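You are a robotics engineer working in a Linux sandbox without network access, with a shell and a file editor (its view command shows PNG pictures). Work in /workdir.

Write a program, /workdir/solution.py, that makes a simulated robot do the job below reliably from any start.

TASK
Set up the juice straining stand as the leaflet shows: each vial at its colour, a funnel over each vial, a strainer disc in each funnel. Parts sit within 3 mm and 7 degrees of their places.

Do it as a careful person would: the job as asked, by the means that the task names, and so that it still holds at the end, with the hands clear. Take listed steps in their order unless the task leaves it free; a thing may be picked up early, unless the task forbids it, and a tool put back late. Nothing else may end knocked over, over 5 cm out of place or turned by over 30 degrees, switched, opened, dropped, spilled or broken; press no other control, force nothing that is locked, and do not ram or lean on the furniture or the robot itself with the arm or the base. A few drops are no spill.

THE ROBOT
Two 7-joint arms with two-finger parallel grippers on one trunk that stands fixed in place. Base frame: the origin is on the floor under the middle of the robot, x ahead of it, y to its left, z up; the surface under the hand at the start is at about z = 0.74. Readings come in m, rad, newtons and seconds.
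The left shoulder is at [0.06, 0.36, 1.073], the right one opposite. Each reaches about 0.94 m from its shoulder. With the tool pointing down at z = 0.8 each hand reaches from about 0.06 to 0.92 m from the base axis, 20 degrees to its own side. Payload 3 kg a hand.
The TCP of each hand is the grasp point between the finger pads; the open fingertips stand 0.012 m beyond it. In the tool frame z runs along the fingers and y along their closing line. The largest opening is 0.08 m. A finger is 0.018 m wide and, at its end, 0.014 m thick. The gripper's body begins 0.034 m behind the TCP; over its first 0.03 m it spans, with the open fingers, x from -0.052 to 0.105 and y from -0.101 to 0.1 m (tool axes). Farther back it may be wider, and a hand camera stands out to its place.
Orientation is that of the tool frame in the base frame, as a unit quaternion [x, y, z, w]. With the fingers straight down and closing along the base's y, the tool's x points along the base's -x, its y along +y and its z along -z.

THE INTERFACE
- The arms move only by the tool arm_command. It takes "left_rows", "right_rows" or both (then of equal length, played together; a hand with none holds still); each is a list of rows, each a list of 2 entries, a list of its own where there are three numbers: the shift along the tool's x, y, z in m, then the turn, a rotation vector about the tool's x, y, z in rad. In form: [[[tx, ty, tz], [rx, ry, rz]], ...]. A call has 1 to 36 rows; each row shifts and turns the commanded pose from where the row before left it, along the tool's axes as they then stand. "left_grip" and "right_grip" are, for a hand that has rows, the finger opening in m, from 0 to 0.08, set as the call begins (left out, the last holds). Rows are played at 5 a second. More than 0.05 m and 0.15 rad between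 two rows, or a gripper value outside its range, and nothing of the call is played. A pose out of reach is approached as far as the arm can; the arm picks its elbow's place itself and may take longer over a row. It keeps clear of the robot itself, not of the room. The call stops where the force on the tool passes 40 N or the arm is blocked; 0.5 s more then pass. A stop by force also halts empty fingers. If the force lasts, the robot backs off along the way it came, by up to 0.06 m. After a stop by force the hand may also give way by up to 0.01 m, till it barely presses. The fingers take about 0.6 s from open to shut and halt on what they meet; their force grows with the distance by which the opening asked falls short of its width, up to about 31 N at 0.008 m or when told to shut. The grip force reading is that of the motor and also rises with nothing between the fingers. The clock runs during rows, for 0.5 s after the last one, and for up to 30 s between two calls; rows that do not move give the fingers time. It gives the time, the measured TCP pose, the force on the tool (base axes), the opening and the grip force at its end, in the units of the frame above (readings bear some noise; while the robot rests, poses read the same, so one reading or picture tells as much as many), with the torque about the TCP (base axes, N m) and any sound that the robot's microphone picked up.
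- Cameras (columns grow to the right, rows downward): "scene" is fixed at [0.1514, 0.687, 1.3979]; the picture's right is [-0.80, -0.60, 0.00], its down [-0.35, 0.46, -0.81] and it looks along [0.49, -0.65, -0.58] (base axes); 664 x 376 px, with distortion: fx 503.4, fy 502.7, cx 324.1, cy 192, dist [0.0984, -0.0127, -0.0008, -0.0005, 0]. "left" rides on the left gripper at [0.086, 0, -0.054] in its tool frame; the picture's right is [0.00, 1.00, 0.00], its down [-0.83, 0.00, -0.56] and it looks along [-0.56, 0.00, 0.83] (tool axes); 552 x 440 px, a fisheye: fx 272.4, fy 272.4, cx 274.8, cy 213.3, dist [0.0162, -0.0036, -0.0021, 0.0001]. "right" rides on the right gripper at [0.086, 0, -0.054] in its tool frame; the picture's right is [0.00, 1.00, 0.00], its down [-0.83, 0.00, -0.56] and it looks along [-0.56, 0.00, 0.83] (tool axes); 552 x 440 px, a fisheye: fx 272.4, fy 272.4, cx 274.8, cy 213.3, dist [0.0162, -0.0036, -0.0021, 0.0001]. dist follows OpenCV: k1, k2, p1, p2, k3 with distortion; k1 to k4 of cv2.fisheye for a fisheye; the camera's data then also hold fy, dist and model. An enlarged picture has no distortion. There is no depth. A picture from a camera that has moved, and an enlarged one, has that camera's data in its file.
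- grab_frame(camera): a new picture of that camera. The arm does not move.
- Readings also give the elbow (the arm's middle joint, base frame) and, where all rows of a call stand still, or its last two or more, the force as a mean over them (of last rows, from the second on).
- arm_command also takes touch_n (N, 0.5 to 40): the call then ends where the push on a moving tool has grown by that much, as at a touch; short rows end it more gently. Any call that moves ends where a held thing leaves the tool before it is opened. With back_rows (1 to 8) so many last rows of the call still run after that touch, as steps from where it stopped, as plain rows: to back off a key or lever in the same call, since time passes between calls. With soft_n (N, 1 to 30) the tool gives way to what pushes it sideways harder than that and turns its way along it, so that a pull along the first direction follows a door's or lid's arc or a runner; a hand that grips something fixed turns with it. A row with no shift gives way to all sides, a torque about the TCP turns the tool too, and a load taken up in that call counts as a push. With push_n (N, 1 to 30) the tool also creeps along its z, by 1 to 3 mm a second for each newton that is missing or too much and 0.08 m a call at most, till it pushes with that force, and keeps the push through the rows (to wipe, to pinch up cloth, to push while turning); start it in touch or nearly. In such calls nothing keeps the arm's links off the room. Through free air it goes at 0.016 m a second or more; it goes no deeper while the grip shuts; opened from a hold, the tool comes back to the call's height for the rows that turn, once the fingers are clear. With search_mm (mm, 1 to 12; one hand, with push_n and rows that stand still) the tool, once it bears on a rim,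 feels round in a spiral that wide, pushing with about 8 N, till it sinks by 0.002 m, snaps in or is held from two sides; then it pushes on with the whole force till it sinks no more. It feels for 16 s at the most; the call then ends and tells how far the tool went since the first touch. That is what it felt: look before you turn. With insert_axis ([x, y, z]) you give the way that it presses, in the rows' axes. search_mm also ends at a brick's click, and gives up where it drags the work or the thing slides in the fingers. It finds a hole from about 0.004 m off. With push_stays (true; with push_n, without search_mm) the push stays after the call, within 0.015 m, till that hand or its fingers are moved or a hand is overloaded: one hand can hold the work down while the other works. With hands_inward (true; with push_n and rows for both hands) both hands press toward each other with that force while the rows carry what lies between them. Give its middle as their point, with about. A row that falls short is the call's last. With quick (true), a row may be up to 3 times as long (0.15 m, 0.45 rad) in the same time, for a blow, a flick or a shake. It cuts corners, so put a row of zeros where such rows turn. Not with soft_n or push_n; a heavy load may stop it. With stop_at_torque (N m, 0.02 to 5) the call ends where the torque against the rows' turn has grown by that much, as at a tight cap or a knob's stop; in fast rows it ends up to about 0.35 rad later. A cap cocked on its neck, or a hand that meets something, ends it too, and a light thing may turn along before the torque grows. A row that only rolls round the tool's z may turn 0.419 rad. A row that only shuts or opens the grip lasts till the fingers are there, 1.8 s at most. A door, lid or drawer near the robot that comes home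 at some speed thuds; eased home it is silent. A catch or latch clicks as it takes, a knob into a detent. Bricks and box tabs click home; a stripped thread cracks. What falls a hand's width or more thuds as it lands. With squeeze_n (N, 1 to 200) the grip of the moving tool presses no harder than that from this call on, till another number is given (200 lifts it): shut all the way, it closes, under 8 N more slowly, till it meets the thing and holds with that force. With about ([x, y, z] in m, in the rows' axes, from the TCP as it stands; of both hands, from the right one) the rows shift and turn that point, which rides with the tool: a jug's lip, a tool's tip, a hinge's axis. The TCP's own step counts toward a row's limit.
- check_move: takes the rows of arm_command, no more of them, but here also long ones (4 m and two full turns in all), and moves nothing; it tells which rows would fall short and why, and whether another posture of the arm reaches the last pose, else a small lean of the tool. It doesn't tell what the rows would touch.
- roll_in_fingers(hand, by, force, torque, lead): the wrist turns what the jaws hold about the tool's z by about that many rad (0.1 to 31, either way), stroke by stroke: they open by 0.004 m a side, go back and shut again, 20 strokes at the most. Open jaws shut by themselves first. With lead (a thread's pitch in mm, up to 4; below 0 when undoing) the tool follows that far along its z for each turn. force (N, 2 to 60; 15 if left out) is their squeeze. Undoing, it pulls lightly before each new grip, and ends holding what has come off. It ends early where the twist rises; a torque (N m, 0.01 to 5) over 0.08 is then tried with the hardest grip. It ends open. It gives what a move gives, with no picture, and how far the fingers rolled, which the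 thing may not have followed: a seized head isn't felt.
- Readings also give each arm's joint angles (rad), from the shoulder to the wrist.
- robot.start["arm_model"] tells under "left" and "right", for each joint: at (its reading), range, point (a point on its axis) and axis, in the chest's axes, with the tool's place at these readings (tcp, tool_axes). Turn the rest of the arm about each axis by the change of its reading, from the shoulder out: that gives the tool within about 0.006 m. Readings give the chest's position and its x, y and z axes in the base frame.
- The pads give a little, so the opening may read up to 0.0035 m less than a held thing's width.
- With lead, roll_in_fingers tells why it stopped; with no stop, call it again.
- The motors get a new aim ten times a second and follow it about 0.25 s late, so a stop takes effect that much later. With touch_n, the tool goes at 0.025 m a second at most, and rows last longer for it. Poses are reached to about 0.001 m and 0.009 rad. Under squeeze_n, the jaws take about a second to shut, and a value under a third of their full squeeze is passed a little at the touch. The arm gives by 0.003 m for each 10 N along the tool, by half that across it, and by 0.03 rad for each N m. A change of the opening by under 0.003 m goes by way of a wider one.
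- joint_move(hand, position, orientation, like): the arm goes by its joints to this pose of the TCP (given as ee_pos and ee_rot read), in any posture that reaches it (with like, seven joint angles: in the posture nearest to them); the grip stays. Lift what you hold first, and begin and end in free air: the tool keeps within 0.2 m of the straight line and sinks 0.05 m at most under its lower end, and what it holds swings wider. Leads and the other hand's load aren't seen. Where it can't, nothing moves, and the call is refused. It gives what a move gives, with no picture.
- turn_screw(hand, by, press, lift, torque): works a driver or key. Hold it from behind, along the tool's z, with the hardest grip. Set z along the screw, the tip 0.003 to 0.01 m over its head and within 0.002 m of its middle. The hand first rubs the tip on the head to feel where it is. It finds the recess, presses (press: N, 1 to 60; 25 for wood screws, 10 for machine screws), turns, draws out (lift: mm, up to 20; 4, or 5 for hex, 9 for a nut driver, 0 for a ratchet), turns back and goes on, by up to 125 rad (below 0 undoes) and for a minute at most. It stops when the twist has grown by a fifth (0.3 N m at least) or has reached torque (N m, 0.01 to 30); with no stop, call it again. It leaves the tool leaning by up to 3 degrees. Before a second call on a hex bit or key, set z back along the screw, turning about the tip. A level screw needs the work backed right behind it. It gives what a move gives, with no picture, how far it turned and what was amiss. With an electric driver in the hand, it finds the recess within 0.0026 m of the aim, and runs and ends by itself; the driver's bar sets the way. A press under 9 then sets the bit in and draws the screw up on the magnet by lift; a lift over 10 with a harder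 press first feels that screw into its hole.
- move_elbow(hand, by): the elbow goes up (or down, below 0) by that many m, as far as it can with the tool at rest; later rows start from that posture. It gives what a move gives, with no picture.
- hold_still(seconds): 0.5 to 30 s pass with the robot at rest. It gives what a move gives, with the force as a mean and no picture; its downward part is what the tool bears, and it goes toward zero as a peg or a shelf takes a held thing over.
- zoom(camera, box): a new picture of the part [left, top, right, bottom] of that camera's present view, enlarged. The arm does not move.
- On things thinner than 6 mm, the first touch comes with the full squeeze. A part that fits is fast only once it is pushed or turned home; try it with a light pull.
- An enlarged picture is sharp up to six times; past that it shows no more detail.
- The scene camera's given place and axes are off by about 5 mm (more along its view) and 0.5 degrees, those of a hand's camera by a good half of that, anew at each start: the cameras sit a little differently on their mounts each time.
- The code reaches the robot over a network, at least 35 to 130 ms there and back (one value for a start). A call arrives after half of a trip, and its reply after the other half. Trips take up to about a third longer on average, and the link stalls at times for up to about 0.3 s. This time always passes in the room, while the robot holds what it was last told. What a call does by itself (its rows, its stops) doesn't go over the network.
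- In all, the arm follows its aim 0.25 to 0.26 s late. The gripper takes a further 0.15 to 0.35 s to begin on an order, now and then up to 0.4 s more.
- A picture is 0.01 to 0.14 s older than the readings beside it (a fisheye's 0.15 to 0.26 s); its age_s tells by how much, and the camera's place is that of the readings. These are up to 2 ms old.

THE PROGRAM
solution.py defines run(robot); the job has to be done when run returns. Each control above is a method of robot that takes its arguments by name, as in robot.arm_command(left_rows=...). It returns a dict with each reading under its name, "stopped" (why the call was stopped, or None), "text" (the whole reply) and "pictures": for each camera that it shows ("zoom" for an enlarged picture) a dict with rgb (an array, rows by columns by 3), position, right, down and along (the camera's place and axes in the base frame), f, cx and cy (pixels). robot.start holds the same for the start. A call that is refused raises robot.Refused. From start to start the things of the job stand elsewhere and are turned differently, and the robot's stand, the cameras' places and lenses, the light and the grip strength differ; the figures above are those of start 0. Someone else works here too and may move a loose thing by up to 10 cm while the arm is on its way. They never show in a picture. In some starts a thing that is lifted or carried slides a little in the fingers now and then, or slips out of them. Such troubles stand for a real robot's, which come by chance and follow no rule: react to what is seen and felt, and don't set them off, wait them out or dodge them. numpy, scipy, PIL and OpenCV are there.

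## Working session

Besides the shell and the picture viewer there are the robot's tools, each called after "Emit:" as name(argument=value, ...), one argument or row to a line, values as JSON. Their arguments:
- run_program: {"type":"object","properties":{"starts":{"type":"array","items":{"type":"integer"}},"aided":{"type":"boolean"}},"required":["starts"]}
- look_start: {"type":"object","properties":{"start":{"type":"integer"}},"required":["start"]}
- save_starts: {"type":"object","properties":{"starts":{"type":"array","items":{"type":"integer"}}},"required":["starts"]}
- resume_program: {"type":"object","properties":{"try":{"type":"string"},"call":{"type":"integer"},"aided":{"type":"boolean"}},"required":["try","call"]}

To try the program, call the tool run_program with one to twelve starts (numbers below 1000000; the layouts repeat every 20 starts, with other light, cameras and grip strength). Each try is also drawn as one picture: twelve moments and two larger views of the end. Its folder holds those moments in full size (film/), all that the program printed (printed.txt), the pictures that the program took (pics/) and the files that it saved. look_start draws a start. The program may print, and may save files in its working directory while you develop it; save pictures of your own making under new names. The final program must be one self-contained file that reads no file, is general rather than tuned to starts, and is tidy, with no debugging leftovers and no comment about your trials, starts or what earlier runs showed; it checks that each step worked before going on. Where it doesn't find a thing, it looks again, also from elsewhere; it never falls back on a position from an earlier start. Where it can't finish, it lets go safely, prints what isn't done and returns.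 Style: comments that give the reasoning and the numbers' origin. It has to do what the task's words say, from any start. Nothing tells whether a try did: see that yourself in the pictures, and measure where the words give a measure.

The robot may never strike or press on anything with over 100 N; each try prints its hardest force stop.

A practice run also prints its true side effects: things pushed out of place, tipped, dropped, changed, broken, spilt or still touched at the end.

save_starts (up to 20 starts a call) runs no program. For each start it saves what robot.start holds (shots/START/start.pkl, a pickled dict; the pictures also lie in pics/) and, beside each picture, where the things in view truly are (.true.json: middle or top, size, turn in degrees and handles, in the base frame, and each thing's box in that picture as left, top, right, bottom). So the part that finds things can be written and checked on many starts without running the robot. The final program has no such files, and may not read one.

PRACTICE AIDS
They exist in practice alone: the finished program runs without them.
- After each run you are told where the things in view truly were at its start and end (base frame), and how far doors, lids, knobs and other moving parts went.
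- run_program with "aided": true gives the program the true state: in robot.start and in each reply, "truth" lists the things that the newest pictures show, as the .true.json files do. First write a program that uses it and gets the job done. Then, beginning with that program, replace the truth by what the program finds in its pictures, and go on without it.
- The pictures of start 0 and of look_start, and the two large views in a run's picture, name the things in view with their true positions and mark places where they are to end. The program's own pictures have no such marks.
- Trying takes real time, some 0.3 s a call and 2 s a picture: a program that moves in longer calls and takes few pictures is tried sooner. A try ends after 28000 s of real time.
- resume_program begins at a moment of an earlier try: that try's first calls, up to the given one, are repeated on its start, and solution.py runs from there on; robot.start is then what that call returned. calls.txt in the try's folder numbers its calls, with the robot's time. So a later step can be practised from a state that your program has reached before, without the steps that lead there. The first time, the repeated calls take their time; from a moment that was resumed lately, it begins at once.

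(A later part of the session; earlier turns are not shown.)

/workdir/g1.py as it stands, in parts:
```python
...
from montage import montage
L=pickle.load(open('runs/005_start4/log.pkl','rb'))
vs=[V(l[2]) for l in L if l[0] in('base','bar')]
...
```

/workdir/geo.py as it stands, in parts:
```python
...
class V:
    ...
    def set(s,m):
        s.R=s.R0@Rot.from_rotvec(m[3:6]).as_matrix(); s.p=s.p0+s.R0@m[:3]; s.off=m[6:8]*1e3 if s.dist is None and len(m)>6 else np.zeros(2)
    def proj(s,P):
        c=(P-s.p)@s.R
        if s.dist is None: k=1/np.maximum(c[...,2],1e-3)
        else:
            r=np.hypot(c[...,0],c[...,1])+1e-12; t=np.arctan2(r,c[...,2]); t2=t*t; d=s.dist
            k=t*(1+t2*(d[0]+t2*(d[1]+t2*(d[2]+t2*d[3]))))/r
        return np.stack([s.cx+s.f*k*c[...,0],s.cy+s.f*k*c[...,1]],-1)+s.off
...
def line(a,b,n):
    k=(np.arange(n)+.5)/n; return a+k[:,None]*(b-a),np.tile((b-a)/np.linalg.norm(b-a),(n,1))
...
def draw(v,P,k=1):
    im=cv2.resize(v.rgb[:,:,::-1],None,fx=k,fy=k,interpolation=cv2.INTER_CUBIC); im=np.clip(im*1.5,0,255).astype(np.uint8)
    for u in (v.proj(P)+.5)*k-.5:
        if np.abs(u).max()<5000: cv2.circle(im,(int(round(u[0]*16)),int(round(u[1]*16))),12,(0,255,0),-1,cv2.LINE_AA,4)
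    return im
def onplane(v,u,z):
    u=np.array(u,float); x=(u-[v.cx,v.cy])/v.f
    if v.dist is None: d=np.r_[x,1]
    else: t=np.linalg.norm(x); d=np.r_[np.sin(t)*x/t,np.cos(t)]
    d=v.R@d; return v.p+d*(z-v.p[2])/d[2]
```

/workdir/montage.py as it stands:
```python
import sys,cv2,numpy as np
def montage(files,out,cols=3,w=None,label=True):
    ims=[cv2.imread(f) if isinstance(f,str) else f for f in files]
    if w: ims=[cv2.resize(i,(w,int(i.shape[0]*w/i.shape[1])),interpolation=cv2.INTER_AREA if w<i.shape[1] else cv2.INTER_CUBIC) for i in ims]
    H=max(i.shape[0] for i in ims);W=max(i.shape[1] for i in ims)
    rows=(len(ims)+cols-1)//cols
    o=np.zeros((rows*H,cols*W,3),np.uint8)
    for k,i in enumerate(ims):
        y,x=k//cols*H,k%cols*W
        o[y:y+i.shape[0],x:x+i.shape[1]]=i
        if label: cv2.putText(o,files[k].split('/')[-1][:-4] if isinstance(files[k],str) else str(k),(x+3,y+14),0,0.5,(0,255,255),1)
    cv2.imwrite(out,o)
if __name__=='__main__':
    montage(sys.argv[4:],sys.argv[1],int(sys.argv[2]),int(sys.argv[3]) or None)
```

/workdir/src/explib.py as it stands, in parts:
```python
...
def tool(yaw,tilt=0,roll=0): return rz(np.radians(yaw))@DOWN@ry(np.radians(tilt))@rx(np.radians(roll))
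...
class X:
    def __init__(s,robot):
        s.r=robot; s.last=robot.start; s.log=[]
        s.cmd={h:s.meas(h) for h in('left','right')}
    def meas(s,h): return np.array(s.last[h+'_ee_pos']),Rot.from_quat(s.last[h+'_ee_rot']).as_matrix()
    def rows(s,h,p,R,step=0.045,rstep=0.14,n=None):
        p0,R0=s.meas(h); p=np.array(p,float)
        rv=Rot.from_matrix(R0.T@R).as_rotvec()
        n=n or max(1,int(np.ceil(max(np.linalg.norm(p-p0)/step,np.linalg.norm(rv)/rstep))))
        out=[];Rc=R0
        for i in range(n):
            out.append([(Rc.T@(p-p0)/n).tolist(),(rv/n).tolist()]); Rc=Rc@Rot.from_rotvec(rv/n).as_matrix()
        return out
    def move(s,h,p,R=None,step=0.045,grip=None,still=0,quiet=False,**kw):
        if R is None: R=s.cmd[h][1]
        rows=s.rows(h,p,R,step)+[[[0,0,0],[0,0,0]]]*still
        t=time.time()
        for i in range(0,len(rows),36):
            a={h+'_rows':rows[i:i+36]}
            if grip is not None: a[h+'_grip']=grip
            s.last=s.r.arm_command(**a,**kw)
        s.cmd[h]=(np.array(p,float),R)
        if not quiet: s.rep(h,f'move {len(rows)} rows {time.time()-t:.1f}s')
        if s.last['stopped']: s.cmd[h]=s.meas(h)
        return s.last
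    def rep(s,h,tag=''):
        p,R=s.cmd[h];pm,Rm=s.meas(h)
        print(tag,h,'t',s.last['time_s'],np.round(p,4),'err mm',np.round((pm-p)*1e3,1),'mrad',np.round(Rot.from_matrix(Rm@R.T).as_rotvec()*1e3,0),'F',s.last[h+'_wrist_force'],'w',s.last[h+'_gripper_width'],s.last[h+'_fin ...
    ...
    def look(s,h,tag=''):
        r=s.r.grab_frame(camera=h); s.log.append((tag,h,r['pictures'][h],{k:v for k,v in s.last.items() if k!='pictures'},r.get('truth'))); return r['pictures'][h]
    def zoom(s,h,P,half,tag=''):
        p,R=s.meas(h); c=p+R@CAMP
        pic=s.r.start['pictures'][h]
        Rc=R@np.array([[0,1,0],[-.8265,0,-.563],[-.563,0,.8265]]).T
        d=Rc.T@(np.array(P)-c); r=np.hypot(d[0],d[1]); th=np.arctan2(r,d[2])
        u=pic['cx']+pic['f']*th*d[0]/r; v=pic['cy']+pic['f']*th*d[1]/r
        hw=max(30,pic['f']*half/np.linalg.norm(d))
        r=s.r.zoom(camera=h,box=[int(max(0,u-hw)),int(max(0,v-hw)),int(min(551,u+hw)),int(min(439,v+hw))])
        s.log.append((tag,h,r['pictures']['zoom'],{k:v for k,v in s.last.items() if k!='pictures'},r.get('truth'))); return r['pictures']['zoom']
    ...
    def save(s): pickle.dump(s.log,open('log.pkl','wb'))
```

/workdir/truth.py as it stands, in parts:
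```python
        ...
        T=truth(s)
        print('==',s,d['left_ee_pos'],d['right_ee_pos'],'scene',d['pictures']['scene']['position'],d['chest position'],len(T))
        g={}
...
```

View /workdir/view/m.png

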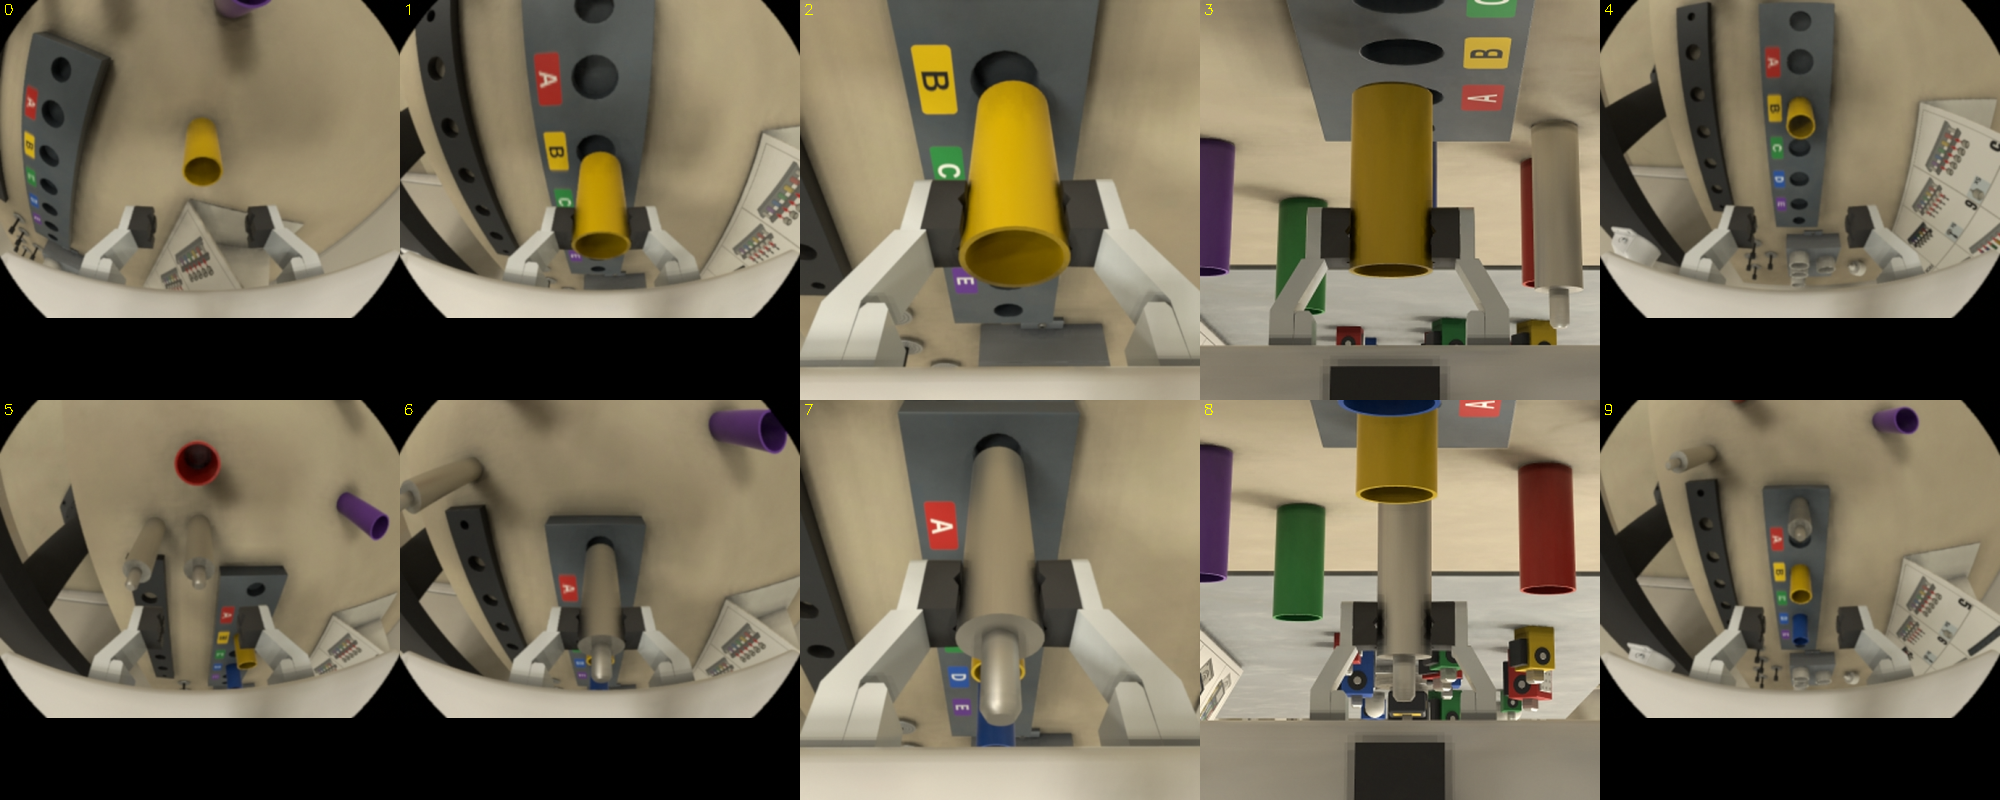

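```bash
cd /workdir; python3 - <<'E'
s=open('/workdir/src/explib.py').read()
s=s.replace("p0,R0=s.meas(h); p=np.array(p,float)","p0,R0=s.cmd[h]; p=np.array(p,float)")
s=s.replace("pic=s.r.start['pictures'][h]","pic=dict(f=272.4,cx=274.8,cy=213.3)")
s=s.replace("        if s.last['stopped']: s.cmd[h]=s.meas(h)\n","        if s.last['stopped'] or np.linalg.norm(s.meas(h)[0]-p)>0.005: s.cmd[h]=s.meas(h)\n")
s=s.replace("s.last=robot.start;","s.last=robot.hold_still(seconds=0.5);")
open('/workdir/src/explib.py','w').write(s)
E
cat src/explib.py > solution.py; cat >> solution.py <<'E'
def short(r): return ' | '.join(l for l in r['text'].split('\n') if not any(k in l for k in('chest','joint','elbow','_rot','torque','finger')) and not l.startswith(OTHER[0]))
OTHER=['right']
def run(robot):
    x=X(robot)
    def job(h,src,zg,dst,zlift,ztouch,zend,Rp,Rq,tag,w,side=None,zh=0.95,search=None):
        OTHER[0]='right' if h=='left' else 'left'
        x.move(h,[*src,zh],Rp,grip=w,quiet=True); x.move(h,[*src,zg+0.06],Rp); x.look(h,tag+'pre')
        x.move(h,[*src,zg],Rp,step=0.02)
        x.last=robot.arm_command(**{h+'_rows':[[[0,0,0],[0,0,0]]],h+'_grip':0.0}); x.rep(h,'grip')
        x.move(h,[*src,zh],Rp,step=0.03,quiet=True)
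        d=np.array(dst)
        x.move(h,[*d,zh],Rq,quiet=True)
        x.move(h,[*d,zlift],Rq,step=0.02,still=1); x.look(h,tag); x.zoom(h,[*d,zlift-0.02],0.05,tag)
        if side: x.zoom(side,[*d,zlift-0.02],0.05,tag+'side')
        x.move(h,[*d,ztouch],Rq,step=0.01)
        x.move(h,[*d,zend],Rq,step=0.0015,touch_n=3); print(short(x.last))
        if search and x.meas(h)[0][2]>search:
            x.last=robot.arm_command(**{h+'_rows':[[[0,0,0],[0,0,0]]]*5},push_n=8,search_mm=3); print('search',short(x.last)); x.cmd[h]=x.meas(h)
        x.last=robot.arm_command(**{h+'_rows':[[[0,0,0],[0,0,0]]],h+'_grip':w}); x.rep(h,'open')
        x.move(h,[*x.cmd[h][0][:2],zh],Rq,step=0.02,quiet=True); x.look(h,tag+'post')
    job('left',(0.4724,0.0716),0.7535,(0.609,0.05),0.87,0.856,0.82,tool(-90-2.95),tool(-90),'bar',0.06,search=0.84)
    x.move('left',[0.61,0.33,0.95],tool(-90,-40),still=2,quiet=True)
    x.move('right',[0.6,-0.25,1.0],tool(0),quiet=True)
    # right camera calibration on the base and bar
    job('right',(0.61,-0.214),0.801,(0.609,-0.006),0.915,0.895,0.85,tool(90),tool(90),'funnel',0.06,side='left',search=0.87)
    job('right',(0.505,-0.159),0.779,(0.609,-0.006),0.925,0.91,0.87,tool(90),tool(90),'disc',0.03,side='left')
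    x.zoom('left',[0.609,-0.006,0.86],0.05,'end')
    x.move('right',[0.609,0.05,0.93],tool(45,0),still=2);x.look('right','end')
    x.move('right',[0.50,0.0,0.93],tool(0,0),still=2);x.look('right','end'); x.zoom('right',[0.609,-0.006,0.83],0.07,'end')
    x.move('right',[0.50,-0.27,0.9],tool(0,0),still=2);x.look('right','rack')
    x.move('right',[0.62,-0.3,0.9],tool(0,25),still=2);x.look('right','rack')
    x.move('right',[0.62,-0.3,0.9],tool(-80,10),still=2);x.look('right','rack')
    x.save()
E
```

```text
(no output)
```

Emit:
resume_program(
  try="006_start4",
  call=69,
)

```text
start 4: the program ran to its end; ended at 168 s after 62 calls; force stops 0; side effects: none; picture: runs/007_start4/film.png
truly, at the start (base frame, m): pillar middle [0.496, 0.279, 0.786], turned -63.0 degrees; pillar middle [0.542, 0.282, 0.786], turned -67.0 degrees; bridge bar middle [0.472, 0.071, 0.746], turned -93.0 degrees; red vial middle [0.54, 0.351, 0.771], turned 169.0 degrees; filter funnel middle [0.61, -0.214, 0.778], turned -90.0 degrees; strainer disc middle [0.505, -0.159, 0.762], turned -137.0 degrees; yellow vial middle [0.748, 0.205, 0.771], turned 70.0 degrees; filter funnel middle [0.61, -0.27, 0.778], turned -90.0 degrees; strainer disc middle [0.538, -0.287, 0.762], turned 62.0 degrees; green vial middle [0.673, 0.445, 0.771], turned -166.0 degrees; filter funnel middle [0.608, -0.378, 0.768], turned 132.0 degrees; strainer disc middle [0.482, -0.374, 0.762], turned -41.0 degrees; blue vial middle [0.611, 0.299, 0.771], turned -93.0 degrees; filter funnel middle [0.67, -0.242, 0.778], turned -90.0 degrees; strainer disc middle [0.504, -0.228, 0.762], turned -82.0 degrees; purple vial middle [0.71, 0.316, 0.771], turned 78.0 degrees
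truly, at the end (base frame, m): pillar middle [0.609, -0.108, 0.794], turned -63.0 degrees; pillar middle [0.609, 0.208, 0.794], turned -67.0 degrees; bridge bar middle [0.609, 0.05, 0.83], turned -90.0 degrees; red vial middle [0.54, 0.351, 0.771], turned 169.0 degrees; filter funnel middle [0.608, -0.005, 0.836], turned -90.0 degrees; strainer disc middle [0.609, -0.005, 0.862], turned -136.0 degrees; yellow vial middle [0.609, 0.105, 0.779], turned 39.0 degrees; filter funnel middle [0.61, -0.27, 0.778], turned -90.0 degrees; strainer disc middle [0.538, -0.287, 0.762], turned 62.0 degrees; green vial middle [0.673, 0.445, 0.771], turned -166.0 degrees; filter funnel middle [0.608, -0.378, 0.768], turned 132.0 degrees; strainer disc middle [0.482, -0.374, 0.762], turned -41.0 degrees; blue vial middle [0.608, -0.007, 0.779], turned 176.0 degrees; filter funnel middle [0.67, -0.242, 0.778], turned -90.0 degrees; strainer disc middle [0.504, -0.228, 0.762], turned -82.0 degrees; purple vial middle [0.71, 0.316, 0.771], turned 78.0 degrees
[0.361, 0.257, 0.056, 2.445, -0.031, 0.44, -1.129] None
move 3 rows 1.1s right t 140.9 [ 0.505 -0.159  0.779] err mm [-1.6 -0.3 -2.3] mrad [0. 0. 3.] F [0.8, 0.1, 1.0] w 0.0303 0.1 q [0.372, 0.429, 0.044, 2.412, -0.061, 0.3, -1.105] None
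grip right t 142.1 [ 0.505 -0.159  0.779] err mm [-2.2 -1.2 -2.2] mrad [0. 0. 1.] F [0.1, -0.1, 1.0] w 0.0121 30.2 q [0.372, 0.428, 0.044, 2.416, -0.061, 0.298, -1.105] None
move 3 rows 2.2s right t 146.5 [ 0.609 -0.006  0.925] err mm [ 1.1 -0.2 -2.7] mrad [0. 0. 3.] F [0.6, 0.4, -0.4] w 0.0121 30.0 q [0.471, 0.485, 0.112, 1.791, -0.068, 0.869, -0.96] None
move 2 rows 1.8s right t 147.7 [ 0.609 -0.006  0.91 ] err mm [ 1.  -0.2 -3.4] mrad [0. 0. 3.] F [0.0, 0.1, -0.4] w 0.0121 29.5 q [0.471, 0.51, 0.11, 1.798, -0.072, 0.84, -0.956] None
move 27 rows 9.3s right t 153.1 [ 0.609 -0.006  0.87 ] err mm [ 0.5 -0.1  6.6] mrad [0. 0. 3.] F [0.2, 0.3, 1.7] w 0.0121 29.9 q [0.473, 0.557, 0.108, 1.805, -0.082, 0.782, -0.949] stopped in row 24 (right hand): the force on the tool changed by as much as was asked; the commanded pose now lies on the row's line, as far along as the tool got
time_s: 153.1 | right_ee_pos: [0.6095, -0.0061, 0.8766] | right_wrist_force: [0.2, 0.3, 1.7] | right_gripper_width: 0.0121 | stopped in row 24 (right hand): the force on the tool changed by as much as was asked; the commanded pose now lies on the row's line, as far along as the tool got
open right t 154.2 [ 0.6095 -0.0061  0.8766] err mm [0. 0. 0.] mrad [0. 0. 0.] F [0.2, -0.1, 1.0] w 0.0301 0.1 q [0.473, 0.557, 0.108, 1.805, -0.082, 0.782, -0.949] None
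move 8 rows 2.5s right t 157.9 [0.609 0.05  0.93 ] err mm [-0.8  0.1  0.6] mrad [-3. -3.  0.] F [-0.2, -0.3, -0.8] w 0.0301 0.1 q [0.628, 0.559, 0.017, 1.642, -0.017, 0.939, -0.133] None
move 8 rows 2.3s right t 160.1 [0.5  0.   0.93] err mm [-1.4  0.2  1.7] mrad [ 0.  0. -2.] F [-0.7, -0.5, 0.6] w 0.0301 0.2 q [0.766, 0.241, -0.08, 2.142, 0.028, 0.759, 0.67] None
move 9 rows 1.4s right t 162.6 [ 0.5  -0.27  0.9 ] err mm [-2.5  0.7  1.7] mrad [ 0.  0. -2.] F [0.7, 0.0, 1.1] w 0.0301 0.1 q [0.475, 0.002, -0.271, 2.574, 0.002, 0.565, 0.204] None
move 6 rows 1.2s right t 164.4 [ 0.62 -0.3   0.9 ] err mm [-2.1 -0.2 -3.8] mrad [ 7. -1.  5.] F [0.2, -0.6, -0.6] w 0.0301 0.0 q [0.375, 0.524, -0.321, 1.782, 0.195, 1.304, -0.04] None
move 13 rows 3.4s right t 167.6 [ 0.62 -0.3   0.9 ] err mm [-1.4 -0.7 -0.3] mrad [ 5. -6. -2.] F [0.1, 1.0, 0.1] w 0.0301 0.0 q [0.532, 0.33, -0.469, 2.147, 0.478, 0.768, 1.122] None
```

```bash
cd /workdir; sed -e 's/ q \[.*\] / /' -e 's/the commanded pose.*//' -e 's/left_//g' runs/007_start4/printed.txt | cut -c1-250 | head -18; python3 - <<'E'
import pickle,cv2
from montage import montage
L=pickle.load(open('runs/007_start4/log.pkl','rb'))
print([l[0] for l in L])
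ims=[l[2]['rgb'][:,:,::-1].copy() for l in L]
montage([ims[i] for i in(0,1,3,5,6,7,10,11,12,14,16,17)],'view/m.png',4,420)
E
```

```text
move 4 rows 2.1s left t 94.4 [0.4724 0.0716 0.8135] err mm [ 2.1 -0.6 -0.9] mrad [-4. -7. -2.] F [0.6, -0.1, 0.0] w 0.0605 0.0 None
move 3 rows 1.1s left t 95.6 [0.4724 0.0716 0.7535] err mm [ 0.4  0.1 -0.3] mrad [-4. -7. -2.] F [-0.1, -0.3, -0.2] w 0.0605 0.0 None
grip left t 97.3 [0.4724 0.0716 0.7535] err mm [ 0.3  0.2 -0.5] mrad [-4. -7. -2.] F [-1.0, -0.4, 2.3] w 0.0439 29.8 None
move 5 rows 2.6s left t 102.2 [0.609 0.05  0.87 ] err mm [-0.7 -1.9  2.6] mrad [-6. -6. -6.] F [-0.2, -0.3, -2.6] w 0.0439 30.1 None
move 2 rows 1.6s left t 103.2 [0.609 0.05  0.856] err mm [-1.1 -1.2  2.5] mrad [-4. -7. -6.] F [-0.1, 0.3, -2.8] w 0.0439 29.6 None
move 25 rows 5.4s left t 107.2 [0.609 0.05  0.82 ] err mm [-0.6 -1.  17.6] mrad [-6. -6. -6.] F [-0.2, 0.0, -1.4] w 0.0439 29.9 stopped in row 17 (left hand): the force on the tool changed by as much as was asked; 
time_s: 107.2 | ee_pos: [0.6084, 0.049, 0.8376] | wrist_force: [-0.2, 0.0, -1.4] | gripper_width: 0.0439 | stopped in row 17 (left hand): the force on the tool changed by as much as was asked; 
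open left t 108.3 [0.6084 0.049  0.8376] err mm [ 0.1 -0.1  0.2] mrad [0. 0. 0.] F [0.0, 0.5, 0.2] w 0.0596 0.1 None
move 2 rows 1.2s right t 119.8 [ 0.61  -0.214  0.861] err mm [ 3.2  0.3 -0.1] mrad [-1.  4. -3.] F [-0.2, -1.2, -0.7] w 0.0597 0.0 None
move 3 rows 1.3s right t 121.0 [ 0.61  -0.214  0.801] err mm [ 2.3 -0.9  0.8] mrad [-1.  1. -3.] F [-0.3, -0.7, -0.4] w 0.0597 0.0 None
grip right t 122.6 [ 0.61  -0.214  0.801] err mm [ 2.2 -0.2  0.8] mrad [-1.  4. -3.] F [-0.6, 0.2, 0.6] w 0.0414 30.4 None
move 3 rows 2.4s right t 127.0 [ 0.609 -0.006  0.915] err mm [ 0.7  1.  -2.4] mrad [-1.  4. -3.] F [0.4, -0.4, 0.4] w 0.0414 30.6 None
move 3 rows 2.7s right t 128.4 [ 0.609 -0.006  0.895] err mm [ 0.3  0.5 -1.3] mrad [-1.  1. -3.] F [-0.3, 0.9, 0.1] w 0.0414 30.2 None
move 31 rows 11.9s right t 134.2 [ 0.609 -0.006  0.85 ] err mm [0.9 0.2 9.8] mrad [-1.  1. -3.] F [0.4, -0.4, 1.4] w 0.0414 30.1 stopped in row 26 (right hand): the force on the tool changed by as much as was asked; 
time_s: 134.2 | right_ee_pos: [0.6099, -0.0058, 0.8598] | right_wrist_force: [0.4, -0.4, 1.4] | right_gripper_width: 0.0414 | stopped in row 26 (right hand): the force on the tool changed by as much as was asked; 
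open right t 135.4 [ 0.6099 -0.0058  0.8598] err mm [0. 0. 0.] mrad [0. 0. 0.] F [-0.4, -0.1, 0.4] w 0.06 0.1 None
move 3 rows 1.1s right t 139.7 [ 0.505 -0.159  0.839] err mm [-1.6 -2.2 -0.6] mrad [0. 0. 3.] F [0.4, -0.4, -0.6] w 0.0303 0.0 None
move 3 rows 1.1s right t 140.9 [ 0.505 -0.159  0.779] err mm [-1.6 -0.3 -2.3] mrad [0. 0. 3.] F [0.8, 0.1, 1.0] w 0.0303 0.1 None
['barpre', 'bar', 'bar', 'barpost', 'funnelpre', 'funnel', 'funnel', 'funnelside', 'funnelpost', 'discpre', 'disc', 'disc', 'discside', 'discpost', 'end', 'end', 'end', 'end', 'rack', 'rack', 'rack']
```

View /workdir/view/m.png

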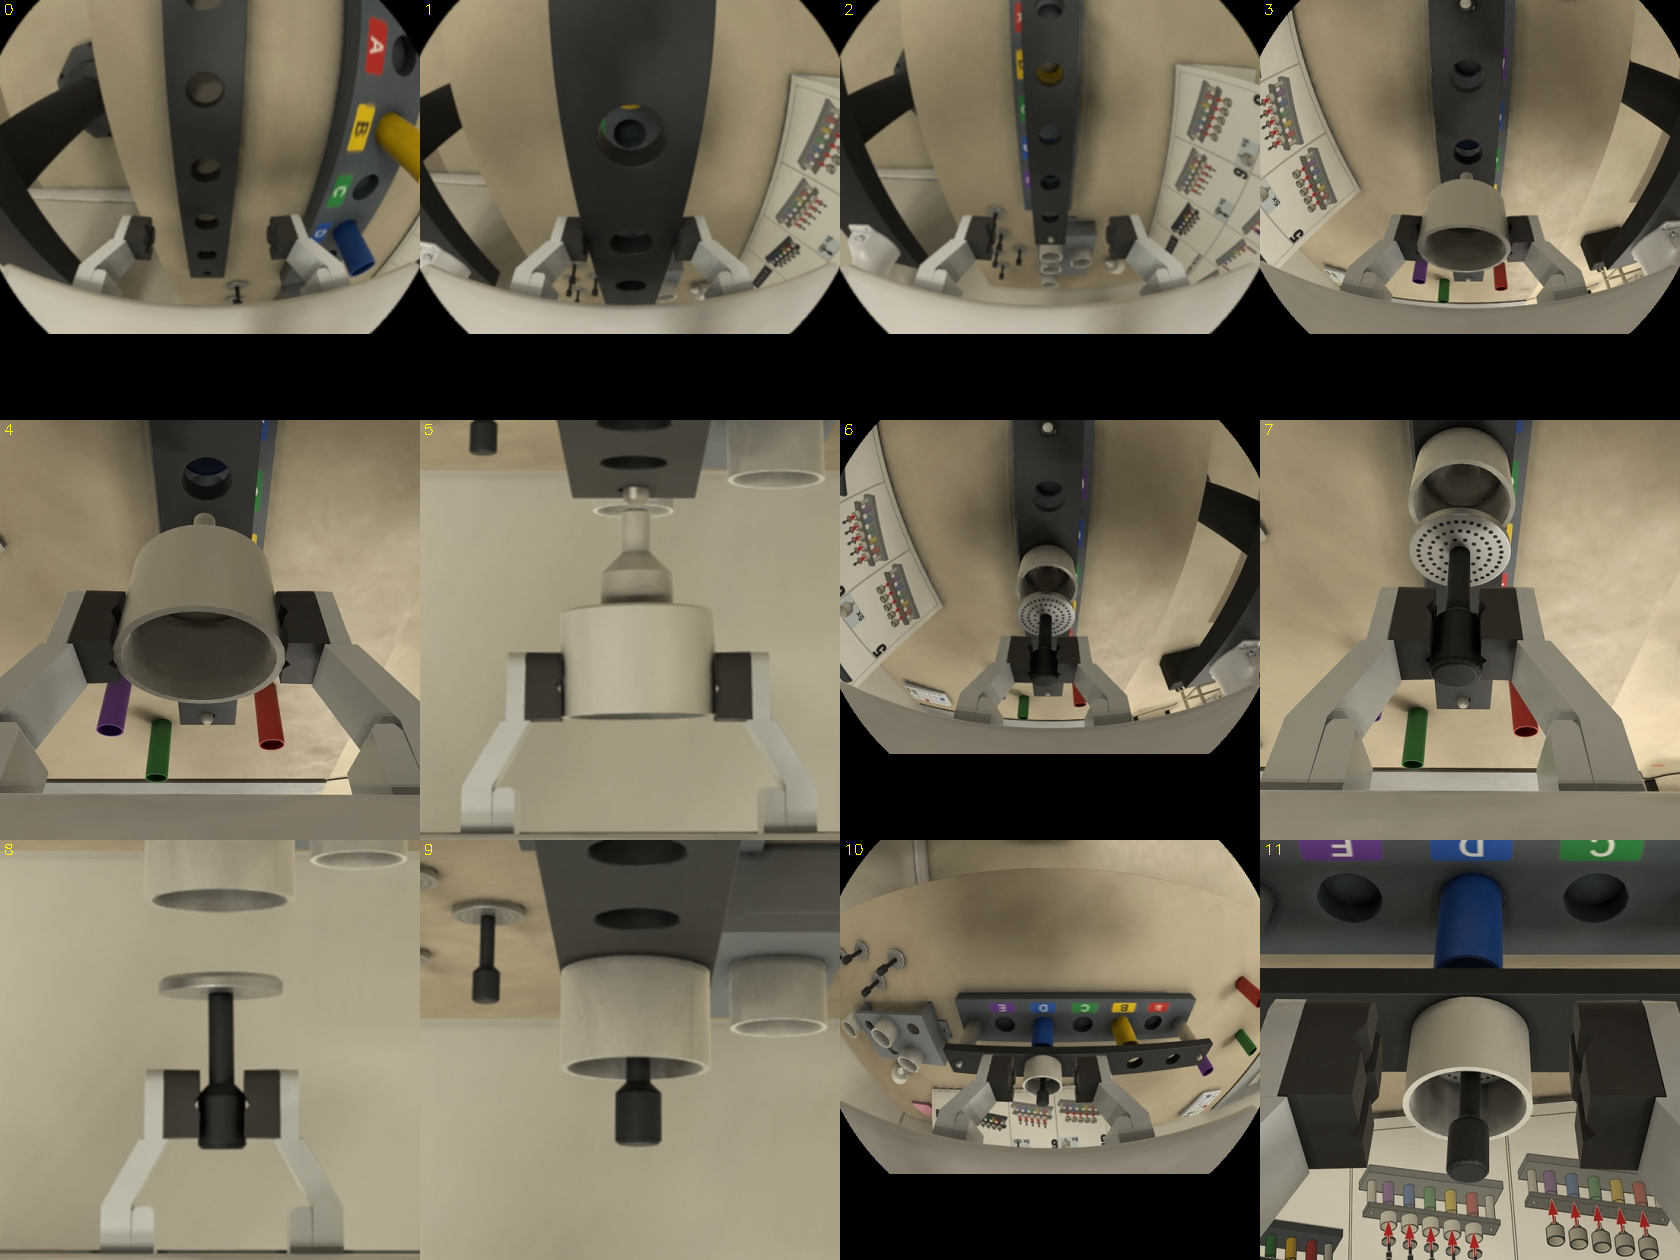

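```bash
cd /workdir
cat > g2.py <<'E'
from geo import *
from montage import montage
x5=pickle.load(open('x5.pkl','rb')); mL={f'm{i}':x5[f'm{i}'] for i in range(6)}
L7=pickle.load(open('runs/007_start4/log.pkl','rb')); L6=pickle.load(open('runs/006_start4/log.pkl','rb')); L5=pickle.load(open('runs/005_start4/log.pkl','rb'))
ez=np.array([0,0,1.])
def rect(v,z,xr,yr,res=0.0005):
    g=np.mgrid[xr[1]:xr[0]:-res,yr[1]:yr[0]:-res]; u=v.proj(np.stack([g[0],g[1],np.full_like(g[0],z)],-1)).astype(np.float32)
    return cv2.remap(v.rgb,u[...,0],u[...,1],cv2.INTER_CUBIC)[:,:,::-1].copy()
def grid(im,xr,yr,res,st):
    for x in np.arange(np.ceil(xr[0]/st)*st,xr[1],st): r=int((xr[1]-x)/res); cv2.line(im,(0,r),(8,r),(0,255,255)); cv2.putText(im,f'{x*1e3:.0f}',(8,r+4),0,.35,(0,255,255))
    for y in np.arange(np.ceil(yr[0]/st)*st,yr[1],st): c=int((yr[1]-y)/res); cv2.line(im,(c,0),(c,8),(0,255,255)); cv2.putText(im,f'{y*1e3:.0f}',(c-12,20),0,.35,(0,255,255))
    return im
if __name__=='__main__':
    vs=[V(l[2]) for l in L7 if l[0]=='rack']
    xr,yr=(.55,.73),(-.39,-.15)
    a=[grid(rect(v,.778,xr,yr),xr,yr,.0005,.02) for v in vs[1:]]
    # side views of held parts on the vertical plane through them
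    def side(v,c,half,res=0.00015,vert=None):
        d=v.p-c; d[2]=0; d/=np.linalg.norm(d); e=np.cross(ez,d)
        g=np.mgrid[half:-half:-res,-half:half:res]; u=v.proj(c+g[0][...,None]*ez+g[1][...,None]*e).astype(np.float32)
        return grid(cv2.remap(v.rgb,u[...,0],u[...,1],cv2.INTER_CUBIC)[:,:,::-1].copy(),(-half,half),(-half,half),res,.005)
    out=[]
    for L,tag,h,dz in((L7,'funnelside','right',-.023),(L7,'discside','right',-.015),(L6,'pillar1side','left',0.0)):
        l=[l for l in L if l[0]==tag][0]; v=V(l[2])
        if h=='right': v.set(np.array([mL[f'm{i}'] for i in range(6)]))
        out.append(side(v,np.array(l[3][h+'_ee_pos'])+[0,0,dz],.04))
    l=[l for l in L5 if l[0]=='hand']
    out.append(side(V(l[1][2]),np.array(l[1][3]['left_ee_pos'])+[-.0,0,.06],.12,.00045))
    montage(a+out,'view/m.png',3)
E
python3 g2.py
```

```text
(no output)
```

View /workdir/view/m.png

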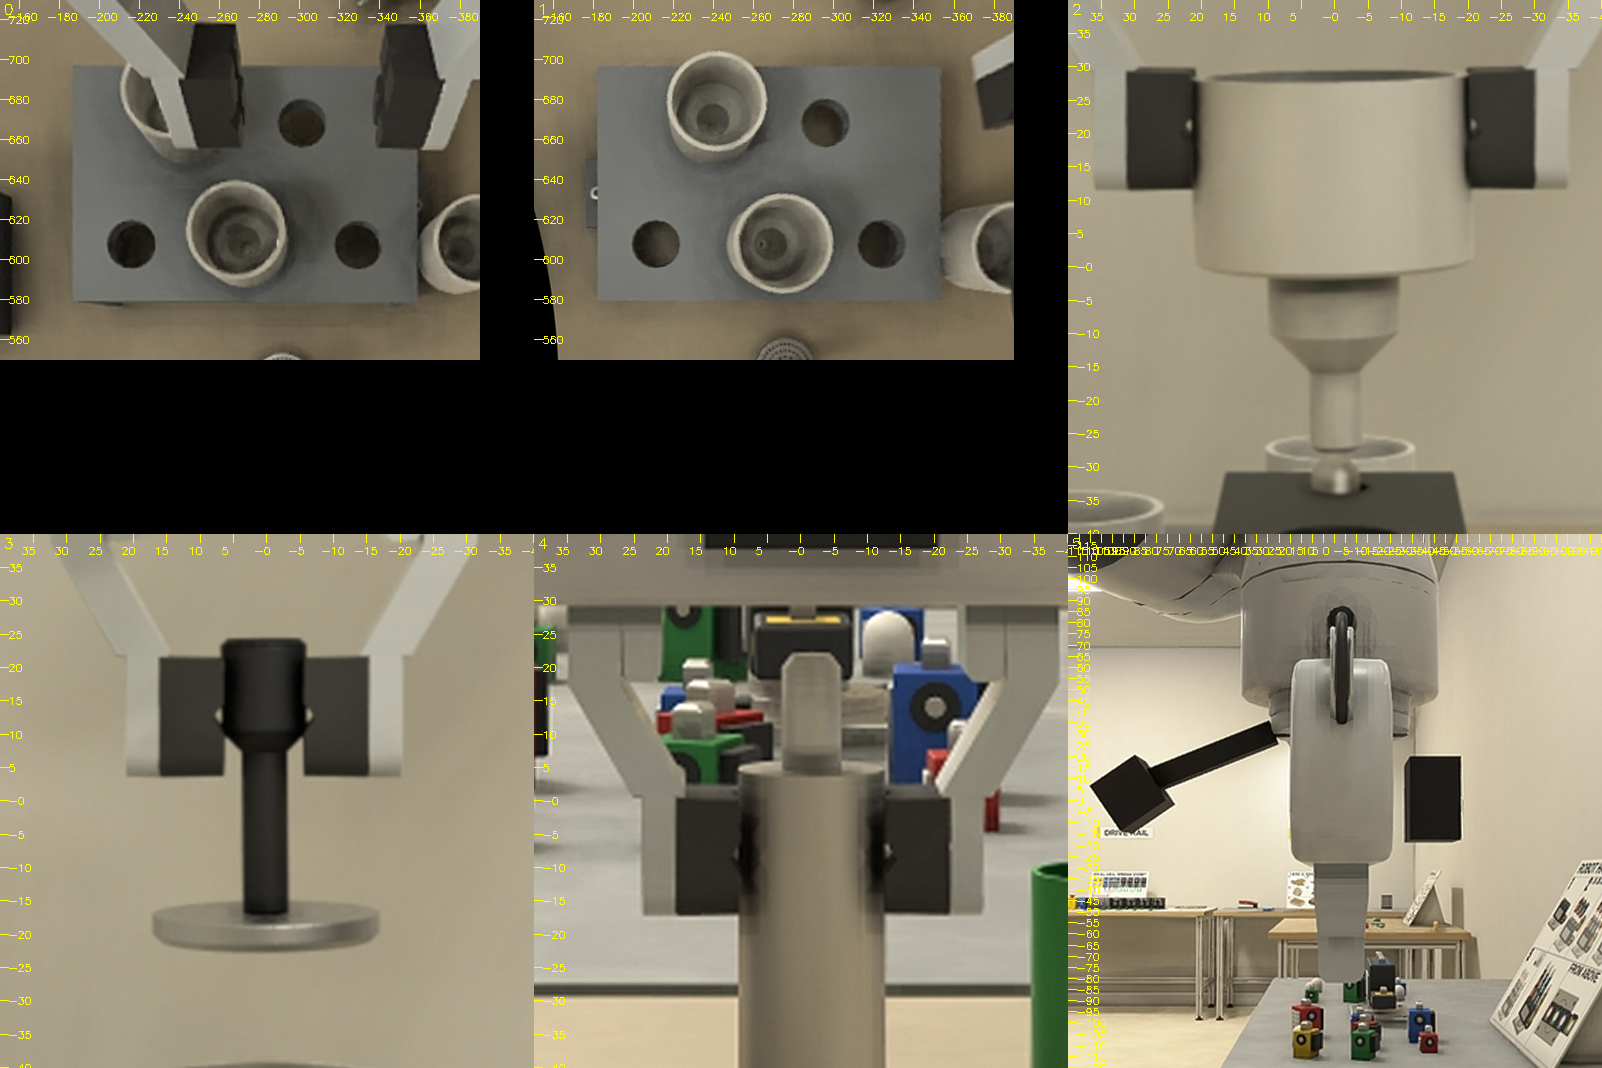

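```bash
cd /workdir; cat > g3.py <<'E'
from g2 import *
L4=pickle.load(open('runs/004_start0/log.pkl','rb'))
S=pickle.load(open('shots/0/start.pkl','rb'))['pictures']['scene']
def sray(u):
    K=np.array([[S['f'],0,S['cx']],[0,S['fy'],S['cy']],[0,0,1]]); x=cv2.undistortPoints(np.array([[u]],float),K,S['dist'])[0,0]
    return S['position'],x[0]*S['right']+x[1]*S['down']+S['along']
def tri(rs):
    A=0;b=0
    for p,d in rs: d=d/np.linalg.norm(d); M=np.eye(3)-np.outer(d,d); A=A+M; b=b+M@p
    return np.linalg.solve(A,b)
v=V(L4[0][2]); k=552/450
def hr(u): u=np.array(u)*k; return v.p,onplane(v,u,0)-v.p
a=tri([sray([341/2.5,550/2.5]),hr([293,193])]); b=tri([sray([136/2.5,203/2.5]),hr([292,312])]); c=tri([sray([556/2.5,70/2.5]),hr([123,302])])
print(a,b,c,np.linalg.norm(b-a),np.linalg.norm(c-b),np.degrees(np.arctan2(b[2]-a[2],np.hypot(*(b-a)[:2]))))
vs=[V(l[2]) for l in L4 if l[1]=='left'][:6]
def frame(x):
    e1=np.array([np.cos(x['a']),np.sin(x['a']),0]); e2=np.cross(ez,e1); u=np.cos(x['lean'])*e1+np.sin(x['lean'])*ez
    return np.array([x['x'],x['y'],x['z']]),u,e2
def model(x,v):
    c,u,e2=frame(x); q=[c+e2*x['w'],c-e2*x['w'],c-e2*x['w']+u*x['h'],c+e2*x['w']+u*x['h']]
    return cat([line(q[i],q[(i+1)%4],40) for i in range(4)])
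x=dict(x=a[0],y=(b[1]+c[1])/2,z=.742,a=np.arctan2(-(b-c)[0],(b-c)[1]),lean=np.arctan2(b[2]-a[2],np.hypot(*(b-a)[:2])),w=np.linalg.norm(c-b)/2,h=np.linalg.norm(b-a))
vs2=[V(l[2]) for l in L4 if l[1]=='left' and 'dist' in l[2]][:5]
x=fit(vs2,model,x,['x','y','a','lean','w','h'],Ls=(10,6,4,3))
c,u,e2=frame(x); g=np.mgrid[.33:-.02:-.0006,.23:-.23:-.0006]; uv=vs2[0].proj(c+g[0][...,None]*u+g[1][...,None]*e2).astype(np.float32)
im=grid(cv2.remap(vs2[0].rgb,uv[...,0],uv[...,1],cv2.INTER_CUBIC)[:,:,::-1].copy(),(-.02,.33),(-.23,.23),.0006,.02)
montage([im,draw(vs2[0],model(x,0)[0])],'view/m.png',2)
# wall, table edge in start 4
w=[V(l[2]) for l in L5 if l[0]=='wall'][0]
for u in ([155,182],[425,182],[133,2]): print(onplane(w,np.array(u)*k,.74))
E
python3 g3.py
```

```text
[0.9269 0.2793 0.7618] [1.0694 0.2808 1.0142] [ 1.0893 -0.1431  1.0015] 0.2898242398144867 0.42458224418250595 60.548974442502875
med res ['0.43', '1.34', '0.24', '0.19', '1.28']
x=947.50(0.11) y=69.56(0.13) a=16.98(0.83) lean=1044.73(1.99) w=213.22(0.11) h=283.09(0.31)
[ 0.406  -0.5423  0.74  ]
[ 1.1426 -0.5447  0.74  ]
[ 0.4066 -0.1889  0.74  ]
```

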